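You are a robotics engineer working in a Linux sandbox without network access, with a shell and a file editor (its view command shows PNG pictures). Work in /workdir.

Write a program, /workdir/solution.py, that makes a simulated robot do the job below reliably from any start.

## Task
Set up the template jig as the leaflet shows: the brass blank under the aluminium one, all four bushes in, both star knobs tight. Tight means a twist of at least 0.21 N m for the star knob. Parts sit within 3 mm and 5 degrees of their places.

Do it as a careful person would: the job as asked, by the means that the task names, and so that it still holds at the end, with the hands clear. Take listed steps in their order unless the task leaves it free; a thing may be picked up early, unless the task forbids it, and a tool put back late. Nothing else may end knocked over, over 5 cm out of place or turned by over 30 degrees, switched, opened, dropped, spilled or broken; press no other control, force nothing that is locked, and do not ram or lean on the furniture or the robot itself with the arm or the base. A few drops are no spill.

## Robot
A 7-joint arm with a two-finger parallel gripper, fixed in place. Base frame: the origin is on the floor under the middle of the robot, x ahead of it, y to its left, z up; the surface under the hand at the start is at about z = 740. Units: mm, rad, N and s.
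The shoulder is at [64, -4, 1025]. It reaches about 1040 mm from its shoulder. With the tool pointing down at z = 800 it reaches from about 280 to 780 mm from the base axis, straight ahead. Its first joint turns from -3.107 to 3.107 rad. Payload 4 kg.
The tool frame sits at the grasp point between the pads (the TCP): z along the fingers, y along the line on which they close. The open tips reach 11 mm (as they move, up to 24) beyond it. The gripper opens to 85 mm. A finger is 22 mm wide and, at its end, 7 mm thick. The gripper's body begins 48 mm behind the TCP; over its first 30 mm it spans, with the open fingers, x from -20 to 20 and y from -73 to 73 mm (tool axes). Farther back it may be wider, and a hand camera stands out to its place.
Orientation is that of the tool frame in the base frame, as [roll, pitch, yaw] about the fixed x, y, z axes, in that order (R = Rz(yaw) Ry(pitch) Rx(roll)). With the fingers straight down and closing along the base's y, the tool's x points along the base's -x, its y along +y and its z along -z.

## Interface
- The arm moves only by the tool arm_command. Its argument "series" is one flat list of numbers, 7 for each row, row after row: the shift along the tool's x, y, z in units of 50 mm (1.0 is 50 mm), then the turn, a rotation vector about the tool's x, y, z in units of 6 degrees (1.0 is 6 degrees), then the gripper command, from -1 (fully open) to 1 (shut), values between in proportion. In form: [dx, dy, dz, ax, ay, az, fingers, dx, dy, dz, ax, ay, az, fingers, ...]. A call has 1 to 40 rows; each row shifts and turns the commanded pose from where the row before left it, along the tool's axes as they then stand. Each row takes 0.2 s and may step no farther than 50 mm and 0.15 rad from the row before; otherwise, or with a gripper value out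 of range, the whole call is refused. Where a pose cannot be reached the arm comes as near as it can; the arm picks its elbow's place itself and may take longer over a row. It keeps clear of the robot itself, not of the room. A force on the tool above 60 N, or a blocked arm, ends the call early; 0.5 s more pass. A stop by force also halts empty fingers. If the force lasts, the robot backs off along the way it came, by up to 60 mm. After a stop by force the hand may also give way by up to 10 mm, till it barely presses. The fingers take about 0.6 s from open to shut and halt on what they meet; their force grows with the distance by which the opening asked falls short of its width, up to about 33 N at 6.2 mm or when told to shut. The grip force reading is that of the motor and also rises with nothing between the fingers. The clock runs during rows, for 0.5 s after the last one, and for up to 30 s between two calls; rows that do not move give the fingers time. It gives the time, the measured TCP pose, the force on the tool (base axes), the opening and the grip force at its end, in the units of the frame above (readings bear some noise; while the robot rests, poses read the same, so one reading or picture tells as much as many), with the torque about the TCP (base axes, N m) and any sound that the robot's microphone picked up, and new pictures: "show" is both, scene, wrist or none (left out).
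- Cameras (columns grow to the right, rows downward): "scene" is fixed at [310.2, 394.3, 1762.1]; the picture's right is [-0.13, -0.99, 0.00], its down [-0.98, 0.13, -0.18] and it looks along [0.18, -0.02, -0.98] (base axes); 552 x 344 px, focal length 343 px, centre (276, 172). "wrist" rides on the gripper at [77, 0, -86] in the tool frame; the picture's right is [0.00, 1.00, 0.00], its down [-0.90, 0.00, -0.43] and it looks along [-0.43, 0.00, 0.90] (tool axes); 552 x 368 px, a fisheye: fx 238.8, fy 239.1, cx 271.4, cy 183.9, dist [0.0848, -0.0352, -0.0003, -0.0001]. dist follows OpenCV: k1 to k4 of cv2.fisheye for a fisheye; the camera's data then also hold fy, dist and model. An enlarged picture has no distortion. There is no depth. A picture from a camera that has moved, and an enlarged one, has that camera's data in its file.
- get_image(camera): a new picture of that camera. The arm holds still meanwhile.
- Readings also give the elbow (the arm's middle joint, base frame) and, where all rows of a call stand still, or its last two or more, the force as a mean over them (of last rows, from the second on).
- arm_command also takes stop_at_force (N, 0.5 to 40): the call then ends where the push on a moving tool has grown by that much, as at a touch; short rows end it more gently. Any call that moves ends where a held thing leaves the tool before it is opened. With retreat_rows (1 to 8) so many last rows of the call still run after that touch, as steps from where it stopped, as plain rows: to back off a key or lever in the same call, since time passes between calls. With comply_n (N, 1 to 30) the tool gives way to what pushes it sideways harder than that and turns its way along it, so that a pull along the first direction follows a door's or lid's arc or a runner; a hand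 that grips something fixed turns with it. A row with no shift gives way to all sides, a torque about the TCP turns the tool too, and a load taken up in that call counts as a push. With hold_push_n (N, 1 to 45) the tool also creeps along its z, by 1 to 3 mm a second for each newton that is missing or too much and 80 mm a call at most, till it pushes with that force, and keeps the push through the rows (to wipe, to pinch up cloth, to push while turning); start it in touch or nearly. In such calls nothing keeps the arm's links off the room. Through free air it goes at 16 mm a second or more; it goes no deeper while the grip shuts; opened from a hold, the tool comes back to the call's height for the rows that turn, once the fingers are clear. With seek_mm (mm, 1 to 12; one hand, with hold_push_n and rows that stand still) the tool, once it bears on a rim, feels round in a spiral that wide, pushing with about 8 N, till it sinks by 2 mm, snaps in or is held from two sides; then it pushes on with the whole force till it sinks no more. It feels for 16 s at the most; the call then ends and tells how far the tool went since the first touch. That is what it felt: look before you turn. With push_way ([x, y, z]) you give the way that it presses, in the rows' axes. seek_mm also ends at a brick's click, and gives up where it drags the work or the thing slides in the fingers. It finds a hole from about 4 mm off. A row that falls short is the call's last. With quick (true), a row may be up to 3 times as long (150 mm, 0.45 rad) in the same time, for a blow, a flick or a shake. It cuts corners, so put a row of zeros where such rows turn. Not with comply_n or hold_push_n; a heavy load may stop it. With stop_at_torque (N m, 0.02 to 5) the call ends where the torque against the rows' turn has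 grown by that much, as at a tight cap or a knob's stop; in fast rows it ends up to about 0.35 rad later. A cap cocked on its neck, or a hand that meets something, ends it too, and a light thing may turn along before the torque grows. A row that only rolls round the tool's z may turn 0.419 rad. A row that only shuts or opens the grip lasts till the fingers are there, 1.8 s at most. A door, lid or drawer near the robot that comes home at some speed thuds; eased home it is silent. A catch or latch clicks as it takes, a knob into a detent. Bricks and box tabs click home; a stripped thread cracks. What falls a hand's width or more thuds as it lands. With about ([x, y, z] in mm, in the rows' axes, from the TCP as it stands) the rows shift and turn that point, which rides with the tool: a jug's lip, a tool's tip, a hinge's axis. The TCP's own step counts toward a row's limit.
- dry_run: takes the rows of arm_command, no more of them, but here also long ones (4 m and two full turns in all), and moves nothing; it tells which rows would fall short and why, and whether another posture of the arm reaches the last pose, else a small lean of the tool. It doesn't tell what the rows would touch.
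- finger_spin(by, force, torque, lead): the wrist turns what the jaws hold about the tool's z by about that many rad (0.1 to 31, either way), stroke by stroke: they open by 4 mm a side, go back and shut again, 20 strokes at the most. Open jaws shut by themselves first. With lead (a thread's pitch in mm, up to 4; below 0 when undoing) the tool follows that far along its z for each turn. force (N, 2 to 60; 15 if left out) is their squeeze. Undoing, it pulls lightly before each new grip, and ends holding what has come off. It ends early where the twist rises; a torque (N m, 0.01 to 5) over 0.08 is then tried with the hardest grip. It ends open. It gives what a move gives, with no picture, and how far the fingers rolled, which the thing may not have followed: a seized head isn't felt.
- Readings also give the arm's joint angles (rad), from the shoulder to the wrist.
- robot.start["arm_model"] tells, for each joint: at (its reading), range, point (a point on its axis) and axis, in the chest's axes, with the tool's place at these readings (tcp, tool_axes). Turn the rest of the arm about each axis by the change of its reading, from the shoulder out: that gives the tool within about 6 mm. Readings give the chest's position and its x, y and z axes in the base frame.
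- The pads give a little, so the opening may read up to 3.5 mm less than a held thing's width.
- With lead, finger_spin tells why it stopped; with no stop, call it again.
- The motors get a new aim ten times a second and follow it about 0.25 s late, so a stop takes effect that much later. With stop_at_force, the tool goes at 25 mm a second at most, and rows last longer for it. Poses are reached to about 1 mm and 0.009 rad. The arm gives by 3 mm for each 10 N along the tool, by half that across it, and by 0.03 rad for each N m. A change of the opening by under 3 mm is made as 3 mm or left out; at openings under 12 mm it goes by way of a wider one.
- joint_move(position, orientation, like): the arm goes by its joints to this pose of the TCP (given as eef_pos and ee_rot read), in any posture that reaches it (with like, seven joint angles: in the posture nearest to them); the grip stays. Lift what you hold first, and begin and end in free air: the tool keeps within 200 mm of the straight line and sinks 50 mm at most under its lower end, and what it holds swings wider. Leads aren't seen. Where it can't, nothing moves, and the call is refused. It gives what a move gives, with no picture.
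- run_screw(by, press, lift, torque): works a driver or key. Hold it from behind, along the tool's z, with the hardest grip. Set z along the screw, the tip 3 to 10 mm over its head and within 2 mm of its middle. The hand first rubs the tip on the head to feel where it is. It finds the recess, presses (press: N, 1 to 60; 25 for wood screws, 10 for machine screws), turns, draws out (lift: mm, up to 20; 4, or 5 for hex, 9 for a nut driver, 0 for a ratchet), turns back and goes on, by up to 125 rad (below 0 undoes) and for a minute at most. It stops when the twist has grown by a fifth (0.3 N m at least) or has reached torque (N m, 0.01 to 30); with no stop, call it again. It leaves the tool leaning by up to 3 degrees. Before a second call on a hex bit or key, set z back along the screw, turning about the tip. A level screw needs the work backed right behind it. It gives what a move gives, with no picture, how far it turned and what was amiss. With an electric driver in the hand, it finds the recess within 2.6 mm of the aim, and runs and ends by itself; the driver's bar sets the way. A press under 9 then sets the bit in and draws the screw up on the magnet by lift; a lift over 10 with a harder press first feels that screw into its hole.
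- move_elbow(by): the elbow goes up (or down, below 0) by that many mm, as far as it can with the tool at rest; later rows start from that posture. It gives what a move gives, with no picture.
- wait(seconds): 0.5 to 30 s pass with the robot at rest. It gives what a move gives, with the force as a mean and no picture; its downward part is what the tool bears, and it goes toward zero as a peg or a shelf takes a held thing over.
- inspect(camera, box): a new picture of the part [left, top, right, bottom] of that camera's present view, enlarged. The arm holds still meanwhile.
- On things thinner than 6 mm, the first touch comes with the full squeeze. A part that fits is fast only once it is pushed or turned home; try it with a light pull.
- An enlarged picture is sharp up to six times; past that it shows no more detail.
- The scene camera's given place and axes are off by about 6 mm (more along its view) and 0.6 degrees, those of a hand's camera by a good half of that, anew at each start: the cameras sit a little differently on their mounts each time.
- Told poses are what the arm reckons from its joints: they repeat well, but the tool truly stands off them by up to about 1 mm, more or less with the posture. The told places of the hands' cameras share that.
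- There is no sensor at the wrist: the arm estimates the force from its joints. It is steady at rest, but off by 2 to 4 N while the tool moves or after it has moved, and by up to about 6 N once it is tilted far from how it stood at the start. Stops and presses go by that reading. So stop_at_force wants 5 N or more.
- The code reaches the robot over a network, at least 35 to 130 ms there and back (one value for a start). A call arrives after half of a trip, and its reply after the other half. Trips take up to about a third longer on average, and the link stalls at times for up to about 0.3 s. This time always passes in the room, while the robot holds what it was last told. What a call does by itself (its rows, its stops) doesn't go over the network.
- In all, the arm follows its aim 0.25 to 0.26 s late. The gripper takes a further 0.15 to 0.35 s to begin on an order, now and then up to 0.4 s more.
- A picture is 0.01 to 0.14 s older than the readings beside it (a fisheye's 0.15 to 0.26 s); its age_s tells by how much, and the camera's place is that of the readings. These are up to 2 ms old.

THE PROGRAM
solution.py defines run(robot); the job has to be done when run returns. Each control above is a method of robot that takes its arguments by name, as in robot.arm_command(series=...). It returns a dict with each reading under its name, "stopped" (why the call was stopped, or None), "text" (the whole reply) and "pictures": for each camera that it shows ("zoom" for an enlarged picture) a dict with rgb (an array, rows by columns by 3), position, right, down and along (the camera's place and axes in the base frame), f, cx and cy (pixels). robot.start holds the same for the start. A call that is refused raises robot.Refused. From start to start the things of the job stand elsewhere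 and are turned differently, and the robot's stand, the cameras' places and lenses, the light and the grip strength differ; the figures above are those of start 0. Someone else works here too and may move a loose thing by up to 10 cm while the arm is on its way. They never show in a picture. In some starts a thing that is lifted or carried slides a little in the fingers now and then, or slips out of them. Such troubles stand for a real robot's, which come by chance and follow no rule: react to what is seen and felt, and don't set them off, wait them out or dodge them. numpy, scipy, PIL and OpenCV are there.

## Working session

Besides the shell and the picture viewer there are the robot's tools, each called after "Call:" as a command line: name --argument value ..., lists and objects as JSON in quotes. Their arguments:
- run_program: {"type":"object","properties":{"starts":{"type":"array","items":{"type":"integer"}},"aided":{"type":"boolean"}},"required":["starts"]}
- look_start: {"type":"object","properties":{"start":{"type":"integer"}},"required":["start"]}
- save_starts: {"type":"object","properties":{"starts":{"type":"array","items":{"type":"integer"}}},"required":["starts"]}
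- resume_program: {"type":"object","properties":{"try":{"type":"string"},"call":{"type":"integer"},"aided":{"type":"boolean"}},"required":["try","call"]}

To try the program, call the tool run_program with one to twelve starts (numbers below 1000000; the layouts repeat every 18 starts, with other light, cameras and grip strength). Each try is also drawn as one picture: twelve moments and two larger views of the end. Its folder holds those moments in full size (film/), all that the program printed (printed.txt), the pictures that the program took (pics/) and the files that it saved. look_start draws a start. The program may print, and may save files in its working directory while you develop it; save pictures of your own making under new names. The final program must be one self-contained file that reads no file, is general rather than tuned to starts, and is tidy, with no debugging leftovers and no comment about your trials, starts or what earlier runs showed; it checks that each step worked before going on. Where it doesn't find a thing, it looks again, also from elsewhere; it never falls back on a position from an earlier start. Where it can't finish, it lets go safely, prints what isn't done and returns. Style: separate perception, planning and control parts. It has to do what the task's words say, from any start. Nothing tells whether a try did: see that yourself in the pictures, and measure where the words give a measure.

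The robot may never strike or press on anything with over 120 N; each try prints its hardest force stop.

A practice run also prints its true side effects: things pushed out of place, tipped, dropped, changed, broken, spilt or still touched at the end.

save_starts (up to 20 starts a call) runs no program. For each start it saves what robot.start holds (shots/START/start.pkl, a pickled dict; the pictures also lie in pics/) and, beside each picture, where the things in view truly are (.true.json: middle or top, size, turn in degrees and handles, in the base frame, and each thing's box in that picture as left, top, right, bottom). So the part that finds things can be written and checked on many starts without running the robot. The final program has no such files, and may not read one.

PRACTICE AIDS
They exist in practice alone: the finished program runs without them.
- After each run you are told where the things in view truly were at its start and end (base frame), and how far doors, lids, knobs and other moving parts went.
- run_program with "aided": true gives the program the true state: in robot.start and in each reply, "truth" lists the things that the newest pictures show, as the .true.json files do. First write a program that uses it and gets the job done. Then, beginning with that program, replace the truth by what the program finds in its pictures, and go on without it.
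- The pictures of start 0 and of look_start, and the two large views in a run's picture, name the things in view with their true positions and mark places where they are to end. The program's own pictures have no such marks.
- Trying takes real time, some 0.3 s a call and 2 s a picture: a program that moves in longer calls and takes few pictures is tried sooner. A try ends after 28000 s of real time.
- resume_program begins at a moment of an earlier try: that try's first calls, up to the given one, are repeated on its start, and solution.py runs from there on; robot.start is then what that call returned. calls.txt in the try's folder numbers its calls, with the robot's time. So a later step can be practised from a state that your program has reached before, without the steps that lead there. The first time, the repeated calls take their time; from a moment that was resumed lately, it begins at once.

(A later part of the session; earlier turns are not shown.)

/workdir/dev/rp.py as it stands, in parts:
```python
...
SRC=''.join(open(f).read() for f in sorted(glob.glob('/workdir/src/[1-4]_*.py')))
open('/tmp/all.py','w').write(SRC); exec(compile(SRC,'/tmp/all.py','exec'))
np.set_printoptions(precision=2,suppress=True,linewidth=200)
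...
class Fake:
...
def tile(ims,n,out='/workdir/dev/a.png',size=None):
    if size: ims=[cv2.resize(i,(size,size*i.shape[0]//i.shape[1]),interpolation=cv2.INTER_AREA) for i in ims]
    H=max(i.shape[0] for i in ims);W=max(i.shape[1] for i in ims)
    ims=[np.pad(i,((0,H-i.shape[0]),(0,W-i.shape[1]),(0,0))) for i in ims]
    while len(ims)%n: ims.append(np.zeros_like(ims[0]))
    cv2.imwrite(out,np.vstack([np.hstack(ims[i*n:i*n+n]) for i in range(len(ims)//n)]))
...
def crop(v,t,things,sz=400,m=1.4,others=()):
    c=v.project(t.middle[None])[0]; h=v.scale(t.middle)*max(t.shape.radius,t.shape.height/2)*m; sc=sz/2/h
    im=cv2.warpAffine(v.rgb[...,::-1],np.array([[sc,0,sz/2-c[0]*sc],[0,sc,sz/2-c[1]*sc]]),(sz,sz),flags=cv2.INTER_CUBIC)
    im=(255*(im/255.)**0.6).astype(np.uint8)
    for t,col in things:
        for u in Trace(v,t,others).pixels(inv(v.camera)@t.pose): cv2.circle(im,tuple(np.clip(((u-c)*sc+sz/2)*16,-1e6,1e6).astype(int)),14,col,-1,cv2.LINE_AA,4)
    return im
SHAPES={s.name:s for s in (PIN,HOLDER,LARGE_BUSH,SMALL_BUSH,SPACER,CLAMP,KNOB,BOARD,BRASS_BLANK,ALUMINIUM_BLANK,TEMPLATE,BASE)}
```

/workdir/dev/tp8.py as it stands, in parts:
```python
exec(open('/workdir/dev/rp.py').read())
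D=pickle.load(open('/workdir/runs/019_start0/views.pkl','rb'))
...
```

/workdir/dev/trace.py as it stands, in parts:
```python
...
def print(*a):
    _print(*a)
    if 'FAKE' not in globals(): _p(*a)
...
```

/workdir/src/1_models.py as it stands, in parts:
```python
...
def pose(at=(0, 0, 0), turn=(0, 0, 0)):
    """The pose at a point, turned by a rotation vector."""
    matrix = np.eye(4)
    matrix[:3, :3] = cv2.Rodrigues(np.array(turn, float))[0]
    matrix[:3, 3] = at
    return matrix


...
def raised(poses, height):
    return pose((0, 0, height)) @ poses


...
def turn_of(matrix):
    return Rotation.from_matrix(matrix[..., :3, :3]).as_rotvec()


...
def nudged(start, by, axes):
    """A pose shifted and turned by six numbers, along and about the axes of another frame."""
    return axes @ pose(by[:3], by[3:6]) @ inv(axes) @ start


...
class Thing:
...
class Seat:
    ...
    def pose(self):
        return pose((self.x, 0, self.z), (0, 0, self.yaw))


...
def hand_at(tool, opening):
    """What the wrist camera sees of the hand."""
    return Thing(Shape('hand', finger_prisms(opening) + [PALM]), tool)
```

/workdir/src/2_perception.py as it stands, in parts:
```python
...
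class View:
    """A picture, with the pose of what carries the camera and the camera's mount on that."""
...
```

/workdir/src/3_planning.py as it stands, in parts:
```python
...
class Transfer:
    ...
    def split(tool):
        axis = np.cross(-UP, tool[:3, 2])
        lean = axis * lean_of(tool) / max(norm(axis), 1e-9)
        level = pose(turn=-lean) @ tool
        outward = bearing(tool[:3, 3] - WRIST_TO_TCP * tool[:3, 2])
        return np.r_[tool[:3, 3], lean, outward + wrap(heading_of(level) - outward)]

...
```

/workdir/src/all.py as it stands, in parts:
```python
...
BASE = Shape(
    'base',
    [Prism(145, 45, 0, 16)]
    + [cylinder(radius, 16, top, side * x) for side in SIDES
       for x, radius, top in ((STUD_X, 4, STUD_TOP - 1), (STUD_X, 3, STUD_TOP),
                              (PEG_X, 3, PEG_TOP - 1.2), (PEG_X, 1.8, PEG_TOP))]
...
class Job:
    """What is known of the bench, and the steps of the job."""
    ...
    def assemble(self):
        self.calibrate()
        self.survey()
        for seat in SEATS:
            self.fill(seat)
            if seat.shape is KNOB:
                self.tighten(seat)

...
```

Call:
run_program --starts '[0,4,14,2]'

```text
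start 0: the program ran to its end; ended at 864 s after 282 calls; force stops 0; side effects: none; picture: runs/020_start0/film.png
truly, at the start (base frame, mm): locating pin middle [541.0, 522.0, 766.0], turned -90.0 degrees; locating pin middle [541.0, 478.0, 766.0], turned -90.0 degrees; brown backing board middle [658.0, 190.0, 755.0], turned -90.0 degrees; brass blank middle [486.0, 5.0, 753.0], turned -90.0 degrees; long aluminium blank middle [658.0, 5.0, 753.0], turned -90.0 degrees; red drill template middle [572.0, 5.0, 756.0], turned -90.0 degrees; large drill bush middle [587.0, 370.0, 749.0], turned 58.0 degrees; small drill bush middle [576.0, 164.0, 749.0], turned -75.0 degrees; small drill bush middle [381.0, 234.0, 749.0], turned -55.0 degrees; large drill bush middle [463.0, 453.0, 749.0], turned -131.0 degrees; blue heel spacer middle [513.0, 561.0, 750.0], turned -80.0 degrees; strap clamp middle [305.0, 448.0, 745.0], turned 88.0 degrees; blue heel spacer middle [418.0, 529.0, 750.0], turned 122.0 degrees; strap clamp middle [641.0, 273.0, 745.0], turned 98.0 degrees; star knob middle [646.0, 403.0, 754.0], turned -127.0 degrees; star knob middle [334.0, 301.0, 754.0], turned -38.0 degrees
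truly, at the end (base frame, mm): locating pin middle [501.0, 313.0, 767.0], turned -90.0 degrees; locating pin middle [501.0, 207.0, 767.0], turned -90.0 degrees; brown backing board middle [501.0, 260.0, 759.0], turned -90.0 degrees; brass blank middle [501.0, 260.0, 763.0], turned -90.0 degrees; long aluminium blank middle [501.0, 260.0, 766.0], turned -90.0 degrees; red drill template middle [500.0, 260.0, 772.0], turned -90.0 degrees; large drill bush middle [500.0, 227.0, 777.0], turned 58.0 degrees; small drill bush middle [500.0, 249.0, 777.0], turned -75.0 degrees; small drill bush middle [500.0, 271.0, 777.0], turned -53.0 degrees; large drill bush middle [500.0, 295.0, 777.0], turned -131.0 degrees; blue heel spacer middle [501.0, 386.0, 766.0], turned 70.0 degrees; strap clamp middle [501.0, 360.0, 781.0], turned 91.0 degrees; strap clamp middle [501.0, 160.0, 781.0], turned -90.0 degrees; star knob middle [501.0, 360.0, 800.0], turned 146.0 degrees; star knob middle [501.0, 160.0, 801.0], turned -72.0 degrees; template jig leaflet middle [860.0, 296.0, 873.0], turned -90.0 degrees
The jig is set up and both knobs are tight.
calls 283 real 1108 cpu 45

start 4: the program ran to its end; ended at 173 s after 71 calls; force stops 0; side effects: none; picture: runs/020_start4/film.png
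truly, at the start (base frame, mm): locating pin middle [541.0, 522.0, 766.0], turned -90.0 degrees; locating pin middle [541.0, 478.0, 766.0], turned -90.0 degrees; brown backing board middle [658.0, 190.0, 755.0], turned -90.0 degrees; brass blank middle [486.0, 5.0, 753.0], turned -90.0 degrees; long aluminium blank middle [658.0, 5.0, 753.0], turned -90.0 degrees; red drill template middle [572.0, 5.0, 756.0], turned -90.0 degrees; large drill bush middle [627.0, 495.0, 749.0], turned 40.0 degrees; small drill bush middle [404.0, 306.0, 749.0], turned 70.0 degrees; small drill bush middle [355.0, 349.0, 749.0], turned 30.0 degrees; large drill bush middle [632.0, 422.0, 749.0], turned -75.0 degrees; blue heel spacer middle [629.0, 306.0, 750.0], turned 173.0 degrees; strap clamp middle [386.0, 442.0, 745.0], turned -170.0 degrees; blue heel spacer middle [675.0, 548.0, 750.0], turned -149.0 degrees; strap clamp middle [451.0, 553.0, 745.0], turned -43.0 degrees; star knob middle [538.0, 590.0, 754.0], turned 100.0 degrees; star knob middle [375.0, 516.0, 754.0], turned 62.0 degrees
truly, at the end (base frame, mm): locating pin middle [529.0, 552.0, 762.0], turned 157.0 degrees; brown backing board middle [658.0, 190.0, 755.0], turned -90.0 degrees; brass blank middle [486.0, 5.0, 753.0], turned -90.0 degrees; long aluminium blank middle [658.0, 5.0, 753.0], turned -90.0 degrees; red drill template middle [572.0, 5.0, 756.0], turned -90.0 degrees; large drill bush middle [627.0, 495.0, 749.0], turned 40.0 degrees; small drill bush middle [355.0, 349.0, 749.0], turned 30.0 degrees; large drill bush middle [632.0, 422.0, 749.0], turned -75.0 degrees; blue heel spacer middle [629.0, 306.0, 750.0], turned 173.0 degrees; strap clamp middle [386.0, 442.0, 745.0], turned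 -170.0 degrees; blue heel spacer middle [675.0, 548.0, 750.0], turned -149.0 degrees; strap clamp middle [451.0, 553.0, 745.0], turned -43.0 degrees; star knob middle [538.0, 590.0, 754.0], turned 100.0 degrees; star knob middle [375.0, 516.0, 754.0], turned 62.0 degrees; template jig leaflet middle [851.0, 240.0, 873.0], turned -84.0 degrees
Trying again: a move fell short (None).
Trying again: a move fell short (None).
Trying again: a move fell short (None).
Trying again: a move fell short (None).
Trying again: a move fell short (None).
Trying again: a move fell short (None).
Trying again: a move fell short (None).
Trying again: a move fell short (None).
Trying again: a move fell short (None).
Trying again: a move fell short (None).
Stopping: the locating pin would not go into its place.
Not done: locating pin not in place; backing board not in place; brass blank not in place; aluminium blank not in place; drill template not in place; small bush not in place; small bush not in place; large bush not in place; large bush not in place; heel spacer not in place; heel spacer not in place; strap clamp not in place; strap clamp not in place; star knob not in place; star knob not in place; star knob not tight; star knob not tight
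calls 72 real 254 cpu 30

start 14: the program ran to its end; ended at 887 s after 298 calls; force stops 0; side effects: none; picture: runs/020_start14/film.png
truly, at the start (base frame, mm): locating pin middle [522.0, -541.0, 766.0], turned 180.0 degrees; locating pin middle [478.0, -541.0, 766.0], turned 180.0 degrees; brown backing board middle [190.0, -658.0, 755.0], turned 180.0 degrees; brass blank middle [5.0, -486.0, 753.0], turned 180.0 degrees; long aluminium blank middle [5.0, -658.0, 753.0], turned 180.0 degrees; red drill template middle [5.0, -572.0, 756.0], turned 180.0 degrees; large drill bush middle [234.0, -368.0, 749.0], turned 17.0 degrees; small drill bush middle [195.0, -592.0, 749.0], turned -94.0 degrees; small drill bush middle [231.0, -555.0, 749.0], turned 109.0 degrees; large drill bush middle [242.0, -414.0, 749.0], turned -121.0 degrees; blue heel spacer middle [144.0, -412.0, 750.0], turned -60.0 degrees; strap clamp middle [331.0, -622.0, 745.0], turned 57.0 degrees; blue heel spacer middle [374.0, -327.0, 750.0], turned 93.0 degrees; strap clamp middle [435.0, -692.0, 745.0], turned -127.0 degrees; star knob middle [581.0, -703.0, 754.0], turned 91.0 degrees; star knob middle [509.0, -364.0, 754.0], turned -50.0 degrees
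truly, at the end (base frame, mm): locating pin middle [313.0, -501.0, 767.0], turned -177.0 degrees; locating pin middle [207.0, -502.0, 767.0], turned -179.0 degrees; brown backing board middle [260.0, -502.0, 759.0], turned -180.0 degrees; long aluminium blank middle [259.0, -502.0, 766.0], turned -180.0 degrees; red drill template middle [259.0, -501.0, 772.0], turned -179.0 degrees; large drill bush middle [293.0, -501.0, 777.0], turned 16.0 degrees; small drill bush middle [270.0, -501.0, 777.0], turned -95.0 degrees; small drill bush middle [248.0, -502.0, 777.0], turned 109.0 degrees; large drill bush middle [225.0, -502.0, 777.0], turned -121.0 degrees; strap clamp middle [160.0, -501.0, 781.0], turned -179.0 degrees; blue heel spacer middle [386.0, -501.0, 766.0], turned 94.0 degrees; strap clamp middle [359.0, -502.0, 781.0], turned 0.0 degrees; star knob middle [360.0, -501.0, 801.0], turned 67.0 degrees; star knob middle [160.0, -501.0, 801.0], turned -104.0 degrees; template jig leaflet middle [210.0, -861.0, 873.0], turned 179.0 degrees
The jig is set up and both knobs are tight.
calls 299 real 1173 cpu 59

start 2: the program ran to its end; ended at 304 s after 155 calls; force stops 0; side effects: none; picture: runs/020_start2/film.png
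truly, at the start (base frame, mm): locating pin middle [522.0, -491.0, 766.0], turned 180.0 degrees; locating pin middle [478.0, -491.0, 766.0], turned 180.0 degrees; brown backing board middle [190.0, -608.0, 755.0], turned 180.0 degrees; brass blank middle [5.0, -436.0, 753.0], turned 180.0 degrees; long aluminium blank middle [5.0, -608.0, 753.0], turned 180.0 degrees; red drill template middle [5.0, -522.0, 756.0], turned 180.0 degrees; large drill bush middle [383.0, -361.0, 749.0], turned -144.0 degrees; small drill bush middle [548.0, -650.0, 749.0], turned -147.0 degrees; small drill bush middle [318.0, -631.0, 749.0], turned -99.0 degrees; large drill bush middle [591.0, -500.0, 749.0], turned 167.0 degrees; blue heel spacer middle [578.0, -583.0, 750.0], turned 73.0 degrees; strap clamp middle [393.0, -649.0, 745.0], turned -19.0 degrees; blue heel spacer middle [586.0, -355.0, 750.0], turned 159.0 degrees; strap clamp middle [494.0, -579.0, 745.0], turned 27.0 degrees; star knob middle [263.0, -313.0, 754.0], turned 43.0 degrees; star knob middle [390.0, -253.0, 754.0], turned 48.0 degrees
truly, at the end (base frame, mm): locating pin middle [208.0, -452.0, 767.0], turned -177.0 degrees; long aluminium blank middle [260.0, -452.0, 766.0], turned -180.0 degrees; red drill template middle [261.0, -452.0, 772.0], turned -180.0 degrees; small drill bush middle [548.0, -650.0, 749.0], turned -147.0 degrees; small drill bush middle [250.0, -452.0, 777.0], turned -101.0 degrees; large drill bush middle [591.0, -500.0, 749.0], turned 167.0 degrees; blue heel spacer middle [578.0, -583.0, 750.0], turned 73.0 degrees; strap clamp middle [393.0, -649.0, 745.0], turned -19.0 degrees; blue heel spacer middle [586.0, -355.0, 750.0], turned 159.0 degrees; strap clamp middle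 [494.0, -579.0, 745.0], turned 27.0 degrees; star knob middle [390.0, -253.0, 754.0], turned 48.0 degrees; template jig leaflet middle [292.0, -818.0, 873.0], turned 178.0 degrees
Trying again: the backing board slipped out of the fingers.
Trying again: a move fell short (None).
Trying again: a move fell short (None).
Trying again: a move fell short (None).
Trying again: a move fell short (None).
Trying again: a move fell short (None).
Trying again: a move fell short (None).
Trying again: a move fell short (None).
Trying again: a move fell short (None).
Trying again: a move fell short (None).
Trying again: a move fell short (None).
Stopping: the small bush would not go into its place.
Not done: small bush not in place; large bush not in place; large bush not in place; heel spacer not in place; heel spacer not in place; strap clamp not in place; strap clamp not in place; star knob not in place; star knob not in place; star knob not tight; star knob not tight
calls 156 real 488 cpu 43
```

```bash
cd /workdir; cat > dev/calls.py <<'E'
import pickle,sys,numpy as np
L=pickle.load(open(f'/workdir/runs/{sys.argv[1]}/log.pkl','rb'))
for i in range(int(sys.argv[2]),min(int(sys.argv[3])+1,len(L))):
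    n,k,o=L[i]
    if 'eef_pos' not in o: print(i,n,o.get('refused','')); continue
    print(i,n[:5],len(k.get('series',[]))//7,{a:b for a,b in k.items() if a in('stop_at_force','seek_mm')} or '',o['t'],o['eef_pos'],o['ee_rot'],'F',o['force'],'op',o['opening'],'q',np.round(o['joint angles'],2).tolist() if len(sys.argv)>4 else '',(o['stopped'] or '')[:70])
    if len(sys.argv)>5: print([l for l in o['text'].split('\n') if l.split(':')[0] not in ('t','eef_pos','ee_rot','force','ft_torque','opening','grasp_force','joint angles','elbow','chest position','chest axes','mean force') and not l.startswith('joints allow')])
E
cut -c1-200 runs/020_start4/trace.txt | head -22; python3 dev/calls.py 020_start4 52 61 q t; grep -n -B8 -m1 "fell short" runs/020_start2/trace.txt | cut -c1-200
```

```text
#19 base [501.27 260.14 740.02] -89.9 0.64
#31 survey alumi:0.92 brass:0.85 drill:0.84 backi:0.80 heel :0.78 strap:0.78 strap:0.76 star :0.75 small:0.74 small:0.72 large:0.68 star :0.66 large:0.62 heel :0.57 small:0.50 locat:0.50 locat:0.50 pi
#33 PICK locating pin at [541.11 477.89 766.69] tilt 0.0 cost 0.3 lean 0.0/0.0 play 6.0 short 0.0  sight 0.78
#39   hand 0.63 off [-0.18 -0.04 -0.02] [0.  0.1 0. ] guide 0.25 [0. 0.]
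#41   down [-0.29 -0.06 -0.51] of 17.0 F [0.4, 0.3, 3.3] 
#45   back 0.80 off [ 0.06  0.01 -0.44] [-0.1 -0.1  0. ]
#47 PICK locating pin at [541.51 521.8  766.69] tilt 0.0 cost 1.1 lean 12.0/12.0 play 6.0 short 0.0  sight 0.76
#53   hand 0.55 off [ 2.26 -0.15  2.57] [-0.3 -1.9 -0.1] guide 0.21 [0. 0.]
#55   down [0.04 1.25 7.01] of 17.0 F [1.0, 0.0, 0.2] row 6: 
#56 hook seek TypeError("'NoneType' object is not subscriptable")
#58 Trying again: a move fell short (None).
#59 Trying again: a move fell short (None).
#60 Trying again: a move fell short (None).
#61 Trying again: a move fell short (None).
#62 Trying again: a move fell short (None).
#63 Trying again: a move fell short (None).
#64 Trying again: a move fell short (None).
#65 Trying again: a move fell short (None).
#66 Trying again: a move fell short (None).
#67 Trying again: a move fell short (None).
#67 Stopping: the locating pin would not go into its place.
#69   lower 60.0 stopped in row 5: the force on the tool changed by F [-0.4, -0.1, 0.5]
52 arm_c 15  117.9 [500.2, 311.3, 818.2] [3.141, -0.206, 1.309] F [0.9, 0.6, -0.3] op 9.7 q [0.33, 0.74, -0.32, 1.66, 0.12, 0.63, 0.66] 
[]
53 inspect 
54 arm_c 3  119.3 [499.7, 307.8, 807.4] [-3.14, -0.241, 1.309] F [0.5, 1.9, 0.4] op 9.7 q [0.29, 0.75, -0.34, 1.7, 0.11, 0.56, 0.69] 
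[]
55 arm_c 6 {'stop_at_force': 13.0} 121.1 [499.9, 308.3, 799.4] [-3.141, -0.244, 1.311] F [1.0, 0.0, 0.2] op 9.7 q [0.29, 0.76, -0.34, 1.7, 0.12, 0.54, 0.69] stopped in row 6: the force on the tool changed by as much as was aske
["stopped in row 6: the force on the tool changed by as much as was asked; the commanded pose now lies on the row's line, as far along as the tool got"]
56 arm_c 3 {'seek_mm': 2} 138.2 [500.2, 308.2, 796.7] [3.138, -0.255, 1.33] F [0.6, 3.9, 5.8] op 9.7 q [0.28, 0.77, -0.36, 1.71, 0.13, 0.52, 0.7] 
['the tool went since the first touch: [0.2, 0.0, -2.6]']
57 arm_c 6 {'stop_at_force': 26.0} 140.0 [500.4, 306.1, 809.3] [3.14, -0.241, 1.311] F [1.1, 0.5, -2.4] op 10.1 q [0.28, 0.74, -0.35, 1.7, 0.12, 0.56, 0.68] 
[]
58 arm_c 7  142.0 [500.0, 305.1, 815.0] [-3.136, -0.223, 1.291] F [1.1, -0.7, 1.2] op 10.1 q [0.3, 0.74, -0.34, 1.68, 0.12, 0.6, 0.66] 
[]
59 arm_c 15  145.7 [544.2, 512.6, 816.3] [-3.131, -0.225, 1.29] F [0.5, 0.1, 0.6] op 10.1 q [0.65, 1.04, -0.28, 0.96, 0.14, 0.97, 0.45] 
[]
60 arm_c 7  147.7 [544.1, 512.6, 816.5] [-3.131, -0.225, 1.29] F [0.5, -1.4, 0.6] op 10.1 q [0.65, 1.04, -0.28, 0.96, 0.14, 0.97, 0.45] 
[]
61 arm_c 7  149.8 [543.8, 512.7, 816.1] [-3.131, -0.225, 1.29] F [1.3, 0.6, 1.5] op 10.1 q [0.65, 1.04, -0.28, 0.96, 0.14, 0.97, 0.45] 
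[]
30-#122   hand 0.73 off [ 0.    0.37 -0.25] [-0.  -0.1  0.2] guide 0.09 [0. 0.]
31-#124   down [ 0.92 -0.23  0.26] of 27.0 F [-0.5, -1.4, 4.1] 
32-#128   back 0.76 off [ 1.   -0.02  0.31] [ 0.1  0.  -0.1]
33-#130 PICK small bush at [ 317.3  -631.41  748.88] tilt 0.0 cost 0.8 lean 0.0/0.0 play 6.0 short 2.3  sight 0.79
34-#136   hand 0.79 off [-0.25  0.43 -0.1 ] [ 0. -0. -0.] guide 0.64 [-0.22 -0.47]
35-#138   down [ 0.22 -0.18  6.39] of 13.5 F [-2.0, -0.8, 0.0] row 5: 
36-#139 hook seek TypeError("'NoneType' object is not subscriptable")
37-#143   back 0.83 off [-0.01 -0.24 -0.35] [-0.1 -0.1  0. ]
38:#144 Trying again: a move fell short (None).
```

```bash
cd /workdir; cut -c1-150 runs/020_start14/trace.txt | sed -n '3,$p' | sed 's/  */ /g'
```

```text
#33 PICK locating pin at [ 478.28 -540.43 765.82] tilt 0.1 cost 0.3 lean 0.1/0.0 play 6.0 short 0.0 sight 0.78
#39 hand 0.52 off [0.19 0.33 0.06] [0. 0.1 0. ] guide 0.21 [0. 0.]
#41 down [-0.18 0.15 10.11] of 17.0 F [-0.1, 1.9, -0.1] row 5: 
#42 seek [-0.18 0.45 -0.29] stopped in row 3: it sank and bears again, or is h
#46 back 0.77 off [-0.35 0.12 0.21] [-0.1 -0.3 -0. ]
#48 PICK locating pin at [ 522.39 -540.78 765.81] tilt 0.1 cost 1.1 lean 12.0/12.0 play 6.0 short 0.0 sight 0.74
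#54 hand 0.54 off [ 0. 0.4 -0.03] [0. 0.1 0. ] guide 0.26 [-0.55 -0.26]
#56 down [ 0.55 -0.22 10.29] of 17.0 F [-0.5, 1.2, -0.6] row 5: 
#57 seek [ 0.15 0.28 -0.61] stopped in row 3: it sank and bears again, or is h
#61 back 0.71 off [-0.05 -0.04 -0.29] [ 0.1 -0.1 -0. ]
#63 PICK backing board at [ 190.96 -658.59 754.79] tilt 0.1 cost 2.1 lean 0.1/0.0 play 6.0 short 2.8 sight 0.80
#69 hand 0.70 off [0.2 0.46 0.02] [-0.1 0.3 -0.2] guide 0.10 [0. 0.]
#71 down [ 0.26 -0.33 2.82] of 39.0 F [0.6, 1.7, -0.5] row 11:
#75 back 0.74 off [ 0.71 -0.3 0.6 ] [ 0. -0.1 -0. ]
#77 PICK brass blank at [ 5.71 -486.72 752.94] tilt 0.2 cost 2.1 lean 0.2/0.0 play 6.0 short 4.3 sight 0.90
#83 hand 0.82 off [ 0.27 0.57 -0.28] [-0. 0.1 -0.3] guide 0.09 [0. 0.]
#85 down [-0.62 -0.75 4.28] of 33.0 F [1.4, 0.8, -1.2] row 10:
#89 back 0.83 off [-0.47 -0.79 -0.07] [0.5 0.5 0.2]
#91 PICK aluminium blank at [ 5.79 -659.5 753.29] tilt 0.2 cost 2.1 lean 0.2/0.0 play 6.0 short 4.3 sight 0.92
#97 hand 0.82 off [ 0.11 0.48 -0.36] [ 0. -0.2 -0.5] guide 0.10 [0. 0.]
#99 down [-0.24 -0.96 2.82] of 30.0 F [-0.1, 1.6, 0.7] row 9: 
#103 back 0.85 off [-0.71 -0.95 -0.04] [0.5 0.4 0.2]
#105 PICK drill template at [ 5.66 -572.94 755.69] tilt 0.1 cost 2.1 lean 0.1/0.0 play 6.0 short 3.3 sight 0.81
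#111 hand 0.71 off [ 0.28 0.46 -0.23] [0. 0.1 0. ] guide 0.11 [0. 0.]
#113 down [-0.83 -0.89 1.08] of 27.0 F [0.4, 0.7, -1.9] row 8: 
#117 back 0.74 off [-0.15 -0.86 1.19] [ 0.1 -0.4 0.3]
#119 PICK small bush at [ 231.62 -554.94 748.25] tilt 0.0 cost 3.4 lean 12.0/12.0 play 6.0 short 1.1 sight 0.81
#125 hand 0.68 off [0.13 0.61 0.06] [ 0. -0. 0.] guide 0.54 [-1.14 0.42]
#127 down [-0.28 -0.58 0.29] of 13.5 F [-1.1, 1.6, 3.7] 
#131 back 0.74 off [-0.24 -0.11 0.15] [ 0.1 0.1 -0. ]
#133 PICK small bush at [ 195.57 -593.04 748.25] tilt 0.0 cost 0.9 lean 0.0/0.0 play 6.0 short 2.3 sight 0.79
#139 hand 0.69 off [-0.24 0.52 -0.22] [ 0. -0. -0.] guide 0.69 [-0.63 -0.61]
#141 down [-0.05 -1.89 7.6 ] of 13.5 F [1.1, 0.9, 0.1] row 5: 
#142 seek [-0.85 1.31 1.6 ] stopped in row 3: it sank and bears again, or is h
#146 back 0.79 off [-0.54 1.62 0.22] [-0.2 -0.2 0. ]
#148 PICK large bush at [ 242.88 -414.16 748.3 ] tilt 0.0 cost 0.9 lean 0.0/0.0 play 6.0 short 2.3 sight 0.76
#154 hand 0.75 off [-0.12 0.38 -0.09] [ 0. -0.1 -0. ] guide 0.37 [-1.39 0.63]
#156 down [ 0.18 -0.39 2.34] of 13.5 F [-1.4, 4.5, 7.3] 
#160 back 0.73 off [ 0.84 0.04 -0.27] [-0. 0.1 -0. ]
#162 PICK large bush at [ 235.16 -368.03 748.31] tilt 0.0 cost 1.0 lean 0.0/0.0 play 6.0 short 2.3 sight 0.77
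#168 hand 0.76 off [-0.04 0.42 -0.04] [ 0. -0.1 -0. ] guide 0.54 [-0.93 0.84]
#170 down [-0.11 -0.33 1.99] of 13.5 F [-0.3, 2.8, 3.2] 
#174 back 0.78 off [-0.08 -0.1 0.71] [ 0. -0.1 0. ]
#176 PICK heel spacer at [ 144.61 -412.76 749.21] tilt 0.0 cost 1.0 lean 0.0/0.0 play 6.0 short 0.0 sight 0.70
#182 hand 0.72 off [-0.73 0.52 -0.15] [-0. -0.1 0. ] guide 0.66 [-0.14 0.33]
#184 down [-0.42 -0.67 0.12] of 40.1 F [0.2, 1.9, 3.6] 
#188 back 0.72 off [-0.03 -0.28 -0.12] [0.2 0.2 0. ]
#190 PICK heel spacer at [ 374.39 -326.96 749.24] tilt 0.0 cost 0.8 lean 0.0/0.0 play 6.0 short 0.0 sight 0.70
#196 hand 0.70 off [-0.03 0.52 0.19] [-0. -0. 0.] guide 0.54 [-0.28 -0.4 ]
#198 down [-0.13 0.03 0.12] of 40.1 F [0.0, -0.2, 0.4] 
#202 back 0.71 off [0.09 0.14 0.06] [0.1 0.5 0. ]
#204 PICK strap clamp at [ 332.05 -621.85 744.54] tilt 0.0 cost 3.1 lean 0.0/0.0 play 6.0 short 0.0 sight 0.76
#210 hand 0.81 off [ 0.31 0.56 -0.31] [ 0. -0.2 -0.2] guide 0.31 [-0.17 -0.04]
#212 down [-0.43 -0.34 1. ] of 32.2 F [0.0, 2.9, 0.3] 
#216 back 0.81 off [-0.01 -0.35 1.59] [ 0.3 -0.5 0.3]
#218 PICK strap clamp at [ 436.48 -691.97 744.49] tilt 0.0 cost 8.1 lean 24.0/24.0 play 3.0 short 0.0 ASIDE sight 0.74
#224 hand 0.72 off [ 0.05 0.65 -0.46] [0. 0. 0.1] guide 0.72 [0. 0.]
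#226 down [-1.93 0.23 -0.1 ] of 5.5 F [-1.3, -1.3, -2.2] row 3: 
#230 back 0.80 off [-1.43 0.29 0.52] [2.6 0.2 0.1]
#232 PICK strap clamp at [ 498.84 -275.86 744.86] tilt 2.6 cost 3.7 lean 2.6/0.0 play 6.0 short 0.0 sight 0.74
#238 hand 0.75 off [0. 0.42 0.33] [-0. 0.3 0. ] guide 0.26 [ 0.54 -0.01]
#240 down [-1.31 -0.02 1.35] of 32.2 F [-0.3, 1.1, 3.3] 
#244 back 0.81 off [-1.11 -0.35 1.24] [-0.1 -0.4 0. ]
#246 PICK star knob at [ 509.07 -363.62 753.6 ] tilt 0.0 cost 0.1 lean 0.0/0.0 play 6.0 short 0.0 sight 0.70
#252 hand 0.60 off [-0.23 0.4 0.11] [ 0. -0.2 -0. ] guide 0.35 [-0.35 0.31]
#254 down [-0.41 0.46 -0.1 ] of 14.5 F [3.5, 2.9, 0.5] 
#258 back 0.66 off [-0.36 0.07 0.26] [-0. -0.3 -0. ]
#261 spin [ 160. -501.1 831.6] 16.406 None
#262 spin [ 160.3 -501.3 828.7] 12.566 None
#263 spin [ 160.3 -500.9 826.4] 8.762 the twist at the wrist rose to the torque asked fo
#267 knob 0.60 off [ 0. 0.32 -0.86]
#272 PICK star knob at [ 581.65 -703.65 753.71] tilt 0.0 cost 3.9 lean 36.0/36.0 play 6.0 short 0.0 sight 0.72
#278 hand 0.74 off [ 0.12 0.44 -0.41] [0. 0.1 0. ] guide 0.54 [-0.35 -1.3 ]
#280 down [-0.01 0.21 0.11] of 14.5 F [-1.6, 2.4, 2.4] 
#284 back 0.84 off [0.27 0.06 0.63] [-0.1 0.1 -0.2]
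#287 spin [ 360.3 -501.5 829.3] 15.882 None
#288 spin [ 360.6 -500.8 827.1] 12.566 None
#289 spin [ 360.6 -500.8 825.5] 9.756 the twist at the wrist rose to the torque asked fo
#293 knob 0.63 off [-0.75 0.19 -0.39]
#298 The jig is set up and both knobs are tight.
#298 calls 299 real 1173 cpu 59
```

```bash
cd /workdir; cat > dev/tp9.py <<'E'
# replay a run with the source that made it; dump chosen refine results.  usage: run call,call,... [margin]
import sys,os
src=open('/workdir/dev/rp.py').read()
sol=f'/workdir/runs/{sys.argv[1]}/solution.py'
if not os.path.exists(sol): sol='/workdir/dev/vers/'+sys.argv[1][:3]+'.py'
if os.path.exists(sol) and 'cur' not in sys.argv: src=src.replace("open('/tmp/all.py','w')",f"SRC=open('{sol}').read().split('# ---------------------------------------------------------------- dev wrapper')[0]; open('/tmp/all.py','w')")
exec(src)
FAKE=Fake(sys.argv[1]); job=Job(FAKE); want=[int(x) for x in sys.argv[2].split(',')]; FAKE.log=FAKE.log[:max(want)+2]
REF=[]; _r=refine
def refine(views,thing,*a,**k):
    o=_r(views,thing,*a,**k)
    if FAKE.i in want: REF.append((FAKE.i,views,thing,o))
    return o
try: job.assemble()
except (End,Unfinished,Setback) as e: print(e)
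ims=[]
for i in want:
    R=[r for r in REF if r[0]==i and r[2].shape is not BASE]
    if not R: continue
    R=[r for r in R if r[2].shape is R[0][2].shape]
    print(i,R[0][2].shape.name,[(round(r[3].score,2),(r[3].middle-R[0][2].middle).round(1).tolist()) for r in R][:9])
    b=max(R,key=lambda r:r[3].score)
    ims+=[crop(v,b[3],[(R[0][2],(0,0,255)),(b[3],(0,255,0))],m=float(sys.argv[3]) if len(sys.argv)>3 else 1.4,sz=420) for v in b[1]]
if ims: tile(ims,min(3,len(ims)))
E
ls runs/020_start4; mkdir -p dev/vers; cp solution.py dev/vers/020.py; python3 dev/tp9.py 020_start4 39,53
```

```text
calls.txt
film
film.png
log.pkl
pics
printed.txt
solution.py
trace.txt
log ended
39 locating pin [(0.63, [-0.2, -0.1, 0.0]), (0.66, [-1.0, -0.5, -1.4]), (0.66, [-1.3, -0.7, -1.8]), (0.65, [-0.8, -0.4, -1.0]), (0.44, [-3.5, -2.0, 0.1]), (0.54, [-4.6, -2.6, -2.2]), (0.42, [-4.8, -2.7, 1.3]), (0.49, [-3.6, -1.8, 3.5])]
53 locating pin [(0.3, [0.1, 1.2, -0.1]), (0.53, [0.7, 3.6, -2.9]), (0.48, [1.5, 6.0, -2.7]), (0.55, [0.6, 2.7, -2.1]), (0.41, [2.0, 7.8, -3.5]), (0.46, [0.4, 2.2, 0.3]), (0.35, [-1.1, -4.0, -0.6]), (0.3, [2.0, 6.2, -1.9])]
```

View /workdir/dev/a.png

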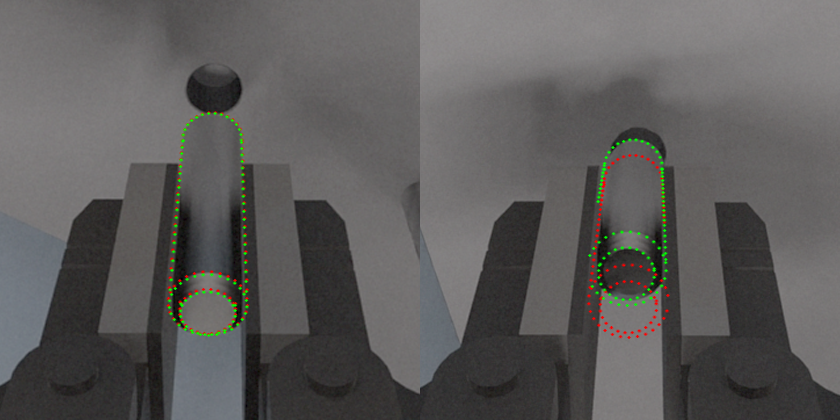

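```bash
cd /workdir; cat >> dev/tp9.py <<'E'
pickle.dump([(i,[(v.picture,v.carrier,v.mount,FAKE.log[i-1][2].get('opening')) for v in vs],t.shape.name,t.pose,o.pose,o.score) for i,vs,t,o in REF],open('/tmp/refs.pkl','wb'))
E
python3 dev/tp9.py 020_start4 53 >/dev/null; cat > /tmp/t.py <<'E'
exec(open('/workdir/dev/rp.py').read())
i,vs,name,P,_,_=pickle.load(open('/tmp/refs.pkl','rb'))[0]
p,c,m,op=vs[0]; v=View(p,c,m,[hand_at(c,op)]); t=Thing(SHAPES[name],P)
print(inv(c)@P)
R=[]
for d in np.arange(0,12,1.5):
  row=[]
  for a in (-8,-4,0,4,8):
    s=nudged(raised(P,-d),[0,0,0,0,np.radians(a),0],pose(t.middle,turn_of(c)))
    o=refine([v],Thing(t.shape,s),[1.5,0.3,0.5,0.003,0.02,0.003],2,axes=c); R.append(o); row.append(round(o.score,2))
  print(d,row)
R.sort(key=lambda o:-o.score)
for o in R[:5]: print(round(o.score,2),o.middle-t.middle,np.degrees(turn_of(o.pose@inv(P))))
tile([crop(v,R[0],[],m=1.1,sz=500),crop(v,R[0],[(R[0],(0,255,0))],m=1.1,sz=500)],2)
E
python3 /tmp/t.py
```

```text
[[ 0.98  0.    0.2  -6.81]
 [ 0.   -1.    0.   -0.  ]
 [ 0.2  -0.   -0.98 45.58]
 [ 0.    0.    0.    1.  ]]
0.0 [0.48, 0.49, 0.39, 0.33, 0.34]
1.5 [0.47, 0.49, 0.39, 0.33, 0.36]
3.0 [0.46, 0.49, 0.54, 0.37, 0.36]
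4.5 [0.46, 0.47, 0.53, 0.39, 0.36]
6.0 [0.47, 0.47, 0.53, 0.51, 0.36]
7.5 [0.46, 0.47, 0.55, 0.52, 0.43]
9.0 [0.49, 0.5, 0.58, 0.54, 0.46]
10.5 [0.51, 0.54, 0.61, 0.55, 0.45]
0.61 [ -0.15  -0.45 -10.6 ] [-0.18  0.02 -0.  ]
0.58 [ 0.01  0.18 -9.06] [-0.45  0.1  -0.  ]
0.55 [  0.15   0.85 -10.49] [ 3.28 -0.89  0.  ]
0.55 [ 0.15  0.84 -7.49] [-0.65  0.16 -0.  ]
0.54 [ -0.43  -1.54 -10.6 ] [-3.3   0.86 -0.  ]
```

View /workdir/dev/a.png

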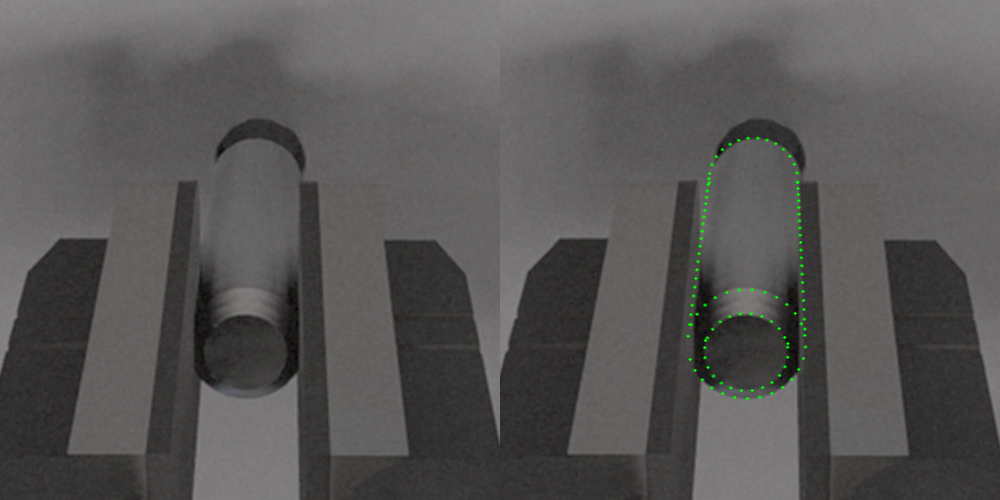

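```bash
cd /workdir; cat > /tmp/t.py <<'E'
exec(open('/workdir/dev/rp.py').read())
L=pickle.load(open(f'/workdir/runs/{sys.argv[1]}/log.pkl','rb'))
P=lambda o: pose(o['eef_pos'], Rotation.from_euler('xyz', o['ee_rot']).as_rotvec())
aim=P(L[0][2]); out=[]
for i,(n,k,o) in enumerate(L[1:],1):
    if n=='joint_move': aim=pose(k['position'],Rotation.from_euler('xyz',k['orientation']).as_rotvec())
    if n=='finger_spin': aim=P(o)
    if n!='arm_command': continue
    for r in np.reshape(k['series'],(-1,7)): aim=aim@pose(r[:3]*50,r[3:6]*np.radians(6))
    if 'measured one' in o['text']: aim=P(o)
    elif o['stopped']: aim=raised(aim,P(o)[2,3]-aim[2,3])
    if int(sys.argv[2])<=i<=int(sys.argv[3]): print(i,len(k['series'])//7,'G' if 'stop_at_force' in k else ' ',(P(o)-aim)[:3,3].round(1),(turn_of(P(o)@inv(aim))*1000).round(0),P(o)[:3,3].round(0),(o['stopped'] or '')[17:30])
E
python3 /tmp/t.py 020_start14 62 142 | sed 's/  */ /g'
```

```text
62 11 [0.4 0.5 0.1] [-0. -4. -3.] [ 192. -658. 854.] 
64 4 [ 0.4 -0.3 -0.5] [-2. 3. 0.] [ 191. -659. 798.] 
65 8 G [ 0.1 -0. 0.1] [-2. 3. -1.] [ 191. -659. 770.] 
66 1 [ 0.1 -0.1 0.3] [-2. 1. -1.] [ 191. -659. 770.] 
67 6 G [ 0.4 -0.4 0.2] [-2. 1. -1.] [ 191. -659. 790.] 
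68 10 [ 0.5 0. -0.2] [ 2. 2. -1.] [ 262. -501. 823.] 
70 3 [-0.1 0.2 -0.4] [ 1. -0. 1.] [ 261. -501. 811.] 
71 11 G [ 0.3 -0.3 0. ] [-1. -0. 1.] [ 261. -501. 777.] : the force o
72 1 [ 0.3 -0.4 0. ] [-1. -0. 1.] [ 261. -501. 777.] 
73 8 G [-0. -0.7 0. ] [-1. -0. 1.] [ 261. -502. 802.] 
74 3 [ 0.4 -0.4 -0.2] [-1. -2. 1.] [ 262. -501. 836.] 
76 10 [-0.6 -0.7 -1. ] [ 1. -3. -1.] [ 6. -488. 851.] 
78 6 [ 0.1 -0.9 -0.6] [-2. 0. 4.] [ 6. -488. 796.] 
79 8 G [ 0.3 -1.2 -0.7] [-1. 0. 4.] [ 6. -488. 767.] 
80 1 [ 0.2 -1.3 -0.4] [-2. 0. 4.] [ 6. -488. 768.] 
81 6 G [-0.7 -1.5 -0.7] [-2. 0. 4.] [ 5. -488. 787.] 
82 15 [ 0. -0.3 -0.5] [-5. -2. 1.] [ 261. -502. 820.] 
84 3 [-0.9 -0. 0.1] [-6. -3. 6.] [ 260. -501. 809.] 
85 10 G [-0.6 -0.7 0. ] [-4. -1. 5.] [ 260. -501. 782.] : the force o
86 1 [-0.6 -0.8 0.2] [-4. -1. 5.] [ 260. -502. 782.] 
87 8 G [-0.1 -0.7 0.3] [-4. -1. 5.] [ 261. -501. 807.] 
88 3 [-0.7 -0.8 0.4] [-6. -1. 5.] [ 260. -501. 842.] 
90 11 [-0.4 -2.5 0.7] [-6. -3. 4.] [ 6. -661. 853.] 
92 4 [ 0.1 -2.3 0.5] [-5. -6. 6.] [ 6. -662. 798.] 
93 8 G [-0.2 -2.3 0.5] [-5. -6. 6.] [ 6. -662. 770.] 
94 1 [-0.5 -2.6 1. ] [-2. -5. 7.] [ 5. -662. 770.] 
95 6 G [ 0.1 -2.6 0.6] [-2. -3. 7.] [ 6. -662. 790.] 
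96 16 [-1. -1.5 0.7] [-4. -2. 2.] [ 260. -503. 824.] 
98 3 [-0.2 -1.1 0.8] [-6. 1. 2.] [ 260. -502. 812.] 
99 9 G [-0.2 -1. 0. ] [-6. 1. 2.] [ 260. -502. 785.] the force on
100 1 [-0.2 -1. 0. ] [-6. 1. 2.] [ 260. -502. 785.] 
101 8 G [-0.6 -0.9 0. ] [-6. 1. 2.] [ 260. -502. 810.] 
102 3 [-0.4 -1.3 0.4] [-6. 1. 2.] [ 260. -502. 845.] 
104 10 [-0.4 -1.6 0.4] [-2. -2. 2.] [ 6. -574. 854.] 
106 4 [-0.8 -1.2 0.5] [-4. 2. 1.] [ 5. -574. 798.] 
107 8 G [-0.3 -1.9 0.6] [-4. 2. 1.] [ 5. -575. 770.] 
108 1 [-0.4 -2. 0.8] [-4. 2. 1.] [ 5. -575. 770.] 
109 6 G [ 0. -1.5 0.3] [-4. 2. 1.] [ 6. -574. 790.] 
110 15 [-1.1 -0.6 -0.1] [-5. 1. 3.] [ 260. -502. 823.] 
112 3 [-0.7 -0.5 -0. ] [-5. -2. 2.] [ 260. -501. 811.] 
113 8 G [-0.8 -0.9 0. ] [-5. -2. 2.] [ 260. -502. 787.] the force on
114 1 [-0.7 -1. 0.1] [-5. -2. 2.] [ 260. -502. 787.] 
115 8 G [-0.8 -0.9 0. ] [-5. -2. 2.] [ 260. -502. 812.] 
116 3 [-0.2 -0.9 0.3] [-7. -2. 2.] [ 260. -502. 847.] 
118 14 [-0.3 -1.5 -0.5] [-2. -2. 4.] [ 233. -565. 819.] 
120 7 [-0.1 -1.1 0.1] [ 4. -2. 5.] [ 232. -561. 802.] 
121 8 G [-0.9 -1.6 0.3] [ 4. -2. 5.] [ 231. -561. 774.] 
122 1 [-1. -1.6 0.4] [-3. -6. 4.] [ 231. -561. 774.] 
123 6 G [-0.5 -1.1 0.4] [-3. -6. 4.] [ 231. -561. 794.] 
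124 6 [-1. -1.4 -0.4] [-0. -1. 4.] [ 249. -510. 826.] 
126 3 [-0.1 -1. 0.1] [ 0. -1. 4.] [ 249. -509. 814.] 
127 5 G [-0.3 -0.6 1.8] [ 2. -1. 5.] [ 249. -508. 802.] 
128 1 [-0.3 -0.5 1.8] [ 0. -1. 5.] [ 249. -508. 802.] 
129 8 G [-0.3 -1.4 0.2] [ 0. -1. 5.] [ 249. -509. 826.] 
130 3 [-0.6 -1.3 0.1] [ 0. -1. 4.] [ 248. -506. 860.] 
132 18 [-0.2 -2.2 0.6] [-2. -0. 2.] [ 196. -595. 820.] 
134 5 [ 0.4 -1.6 -0.3] [-2. 0. 2.] [ 196. -595. 798.] 
135 8 G [ 0. -1.9 0.5] [-2. 0. 2.] [ 196. -595. 771.] 
136 1 [ 0. -1.9 0.4] [-2. 0. 2.] [ 196. -595. 771.] 
137 6 G [-0.3 -1.8 0.5] [-2. 0. 2.] [ 195. -595. 791.] 
138 11 [-0.5 -0.9 0.6] [-2. -0. -1.] [ 271. -503. 824.] 
140 3 [-0.6 -1.2 0.1] [-1. -0. 3.] [ 271. -503. 811.] 
141 5 G [-0. -1.9 0. ] [ 1. -0. 3.] [ 272. -504. 807.] the force on
142 3 [0. 0. 0.] [-0. -0. -0.] [ 271. -501. 801.] it sank and 
```

```bash
cd /workdir; cat > /tmp/t.py <<'E'
exec(open('/workdir/dev/rp.py').read())
P=lambda o: pose(o['eef_pos'], Rotation.from_euler('xyz', o['ee_rot']).as_rotvec())
for run in ('020_start14','020_start0','020_start2'):
 L=pickle.load(open(f'/workdir/runs/{run}/log.pkl','rb'))
 for mode in ('keep','rot','all'):
  aim=P(L[0][2]); out=[]; ok=True
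  for i,(n,k,o) in enumerate(L[1:],1):
    if n=='joint_move': aim=pose(k['position'],Rotation.from_euler('xyz',k['orientation']).as_rotvec()); ok=True
    if n=='finger_spin': aim=P(o); ok=False
    if n!='arm_command': continue
    for r in np.reshape(k['series'],(-1,7)): aim=aim@pose(r[:3]*50,r[3:6]*np.radians(6))
    if 'measured one' in o['text']: aim=P(o); ok=True
    elif 'seek_mm' in k: aim=P(o); ok=False
    elif o['stopped']:
        aim=raised(aim,P(o)[2,3]-aim[2,3])
        if mode=='rot': aim[:3,:3]=P(o)[:3,:3]
        if mode=='all': aim=P(o)
    elif ok and 'stop_at_force' not in k and len(k['series'])>7: out.append(np.r_[(P(o)-aim)[:3,3],turn_of(P(o)@inv(aim))*1000])
  out=np.array(out); print(run,mode,len(out),np.sqrt((out**2).mean(0)),np.abs(out).max(0))
E
python3 /tmp/t.py
```

```text
020_start14 keep 104 [0.73 0.71 0.73 2.83 2.13 2.59] [2.26 2.46 2.12 6.54 5.94 6.  ]
020_start14 rot 104 [0.71 0.68 0.77 2.53 2.37 2.24] [2.17 2.2  2.33 8.07 5.4  5.77]
020_start14 all 104 [0.46 0.42 0.77 2.53 2.37 2.24] [1.57 1.33 2.33 8.07 5.4  5.77]
020_start0 keep 99 [0.51 0.51 0.6  2.56 1.89 2.54] [1.27 1.64 1.93 7.02 5.72 5.76]
020_start0 rot 99 [0.54 0.49 0.56 2.18 1.92 2.42] [1.36 1.64 1.93 5.44 5.72 5.76]
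020_start0 all 99 [0.42 0.49 0.56 2.18 1.92 2.42] [1.06 1.64 1.93 5.44 5.72 5.76]
020_start2 keep 54 [0.49 0.33 0.46 2.29 2.63 2.77] [1.23 0.78 1.19 6.27 6.15 7.39]
020_start2 rot 54 [0.44 0.33 0.35 2.13 2.25 2.65] [1.23 0.78 0.97 6.27 6.15 6.27]
020_start2 all 54 [0.39 0.33 0.35 2.13 2.25 2.65] [1.23 0.78 0.97 6.27 6.15 6.27]
```

```bash
cd /workdir; cat > /tmp/t.py <<'E'
exec(open('/workdir/dev/rp.py').read())
P=lambda o: pose(o['eef_pos'], Rotation.from_euler('xyz', o['ee_rot']).as_rotvec())
for run in ('020_start14',):
  L=pickle.load(open(f'/workdir/runs/{run}/log.pkl','rb'))
  aim=P(L[0][2]); seg=[]; start=aim; why='start'; i0=0; line=aim
  def flush():
    if len(seg)<5: return
    def res(b):
        S=pose(start[:3,3]+b[:3])@pose(turn=b[3:]/1000)@pose(turn=turn_of(start))
        return np.concatenate([np.r_[(m-S@r)[:3,3],turn_of(m@inv(S@r))*1000/9] for r,m in seg])
    b=least_squares(res,np.zeros(6)).x; r=res(b).reshape(-1,6)
    print(i0,why,len(seg),'fit-meas',b.round(1),'line-meas',np.r_[(line-start)[:2,3],turn_of(line@inv(start))*1000].round(1),'rms',np.sqrt((r**2).mean(0))[:3].round(2),'F',L[i0][2]['force'])
  for i,(n,k,o) in enumerate(L[1:],1):
    if 'eef_pos' not in o: continue
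    if n=='arm_command':
        for r in np.reshape(k['series'],(-1,7)): aim=aim@pose(r[:3]*50,r[3:6]*np.radians(6))
    if o['stopped'] or n!='arm_command' or 'seek_mm' in k:
        flush(); line=aim; aim=start=P(o); seg=[]; why=(o['stopped'] or n)[17:28]; i0=i
    elif len(k['series'])>7 and abs(o['force'][2])<3: seg.append((inv(start)@aim,P(o)))
E
python3 /tmp/t.py | sed 's/  */ /g'
```

```text
3 20 fit-meas [ 0.5 0.2 -0.1 -3.2 -2.3 3.6] line-meas [ 0.1 -0. -4.9 -3.3 -1566. ] rms [0.28 0.35 0.33] F [-0.1, 1.7, 0.2]
42 it sank an 8 fit-meas [ 0.1 -0.4 -0.2 0.4 0.3 0.8] line-meas [ 0. -0.3 -1. -4.3 -0. ] rms [0.25 0.3 0.25] F [0.7, 0.6, -0.1]
57 it sank an 8 fit-meas [ 0.2 -0. -0.1 -1. 0.2 -0. ] line-meas [ 0.4 -0.5 -0. -2.8 -0.6] rms [0.23 0.26 0.24] F [-0.7, 0.0, -0.4]
71 : the force 7 fit-meas [-0.4 -0.1 -0.1 -1.1 -1.7 1.3] line-meas [-0.3 0.3 0.8 0.3 -1.4] rms [0.48 0.26 0.17] F [0.6, 1.7, -0.5]
85 : the force 8 fit-meas [ 0. -0.5 0.5 -0.6 -1.4 -0.4] line-meas [ 0.9 0.4 3.2 1. -3.4] rms [0.32 0.28 0.16] F [1.4, 0.8, -1.2]
99 the force 8 fit-meas [-0.4 -0. 0. 2. -0.7 0.2] line-meas [-0.4 0.2 2.1 -2.5 2.7] rms [0.28 0.31 0.17] F [-0.1, 1.6, 0.7]
113 the force 16 fit-meas [ 0.3 -0.4 0.1 3.2 0.8 1.3] line-meas [ 0.6 -0.1 -1.5 3.2 -0.3] rms [0.32 0.29 0.33] F [0.4, 0.7, -1.9]
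142 it sank an 49 fit-meas [-0.2 -0.1 0.9 -2.9 0.6 1.1] line-meas [ 0.8 -3.2 -3.2 3. -0. ] rms [0.35 0.31 0.65] F [1.7, 0.4, 1.0]
226 the force 21 fit-meas [ 0.3 -0.3 0.6 -0.5 3.3 -0.4] line-meas [ 1.9 -0.2 1.3 2.4 -0.6] rms [0.38 0.32 0.33] F [-1.3, -1.3, -2.2]
269 12 fit-meas [ 0.5 0.3 0.4 0.6 0. -2.1] line-meas [ 0.4 0.1 5.5 -23.2 -2729.1] rms [0.3 0.18 0.54] F [1.3, 0.5, -0.6]
```

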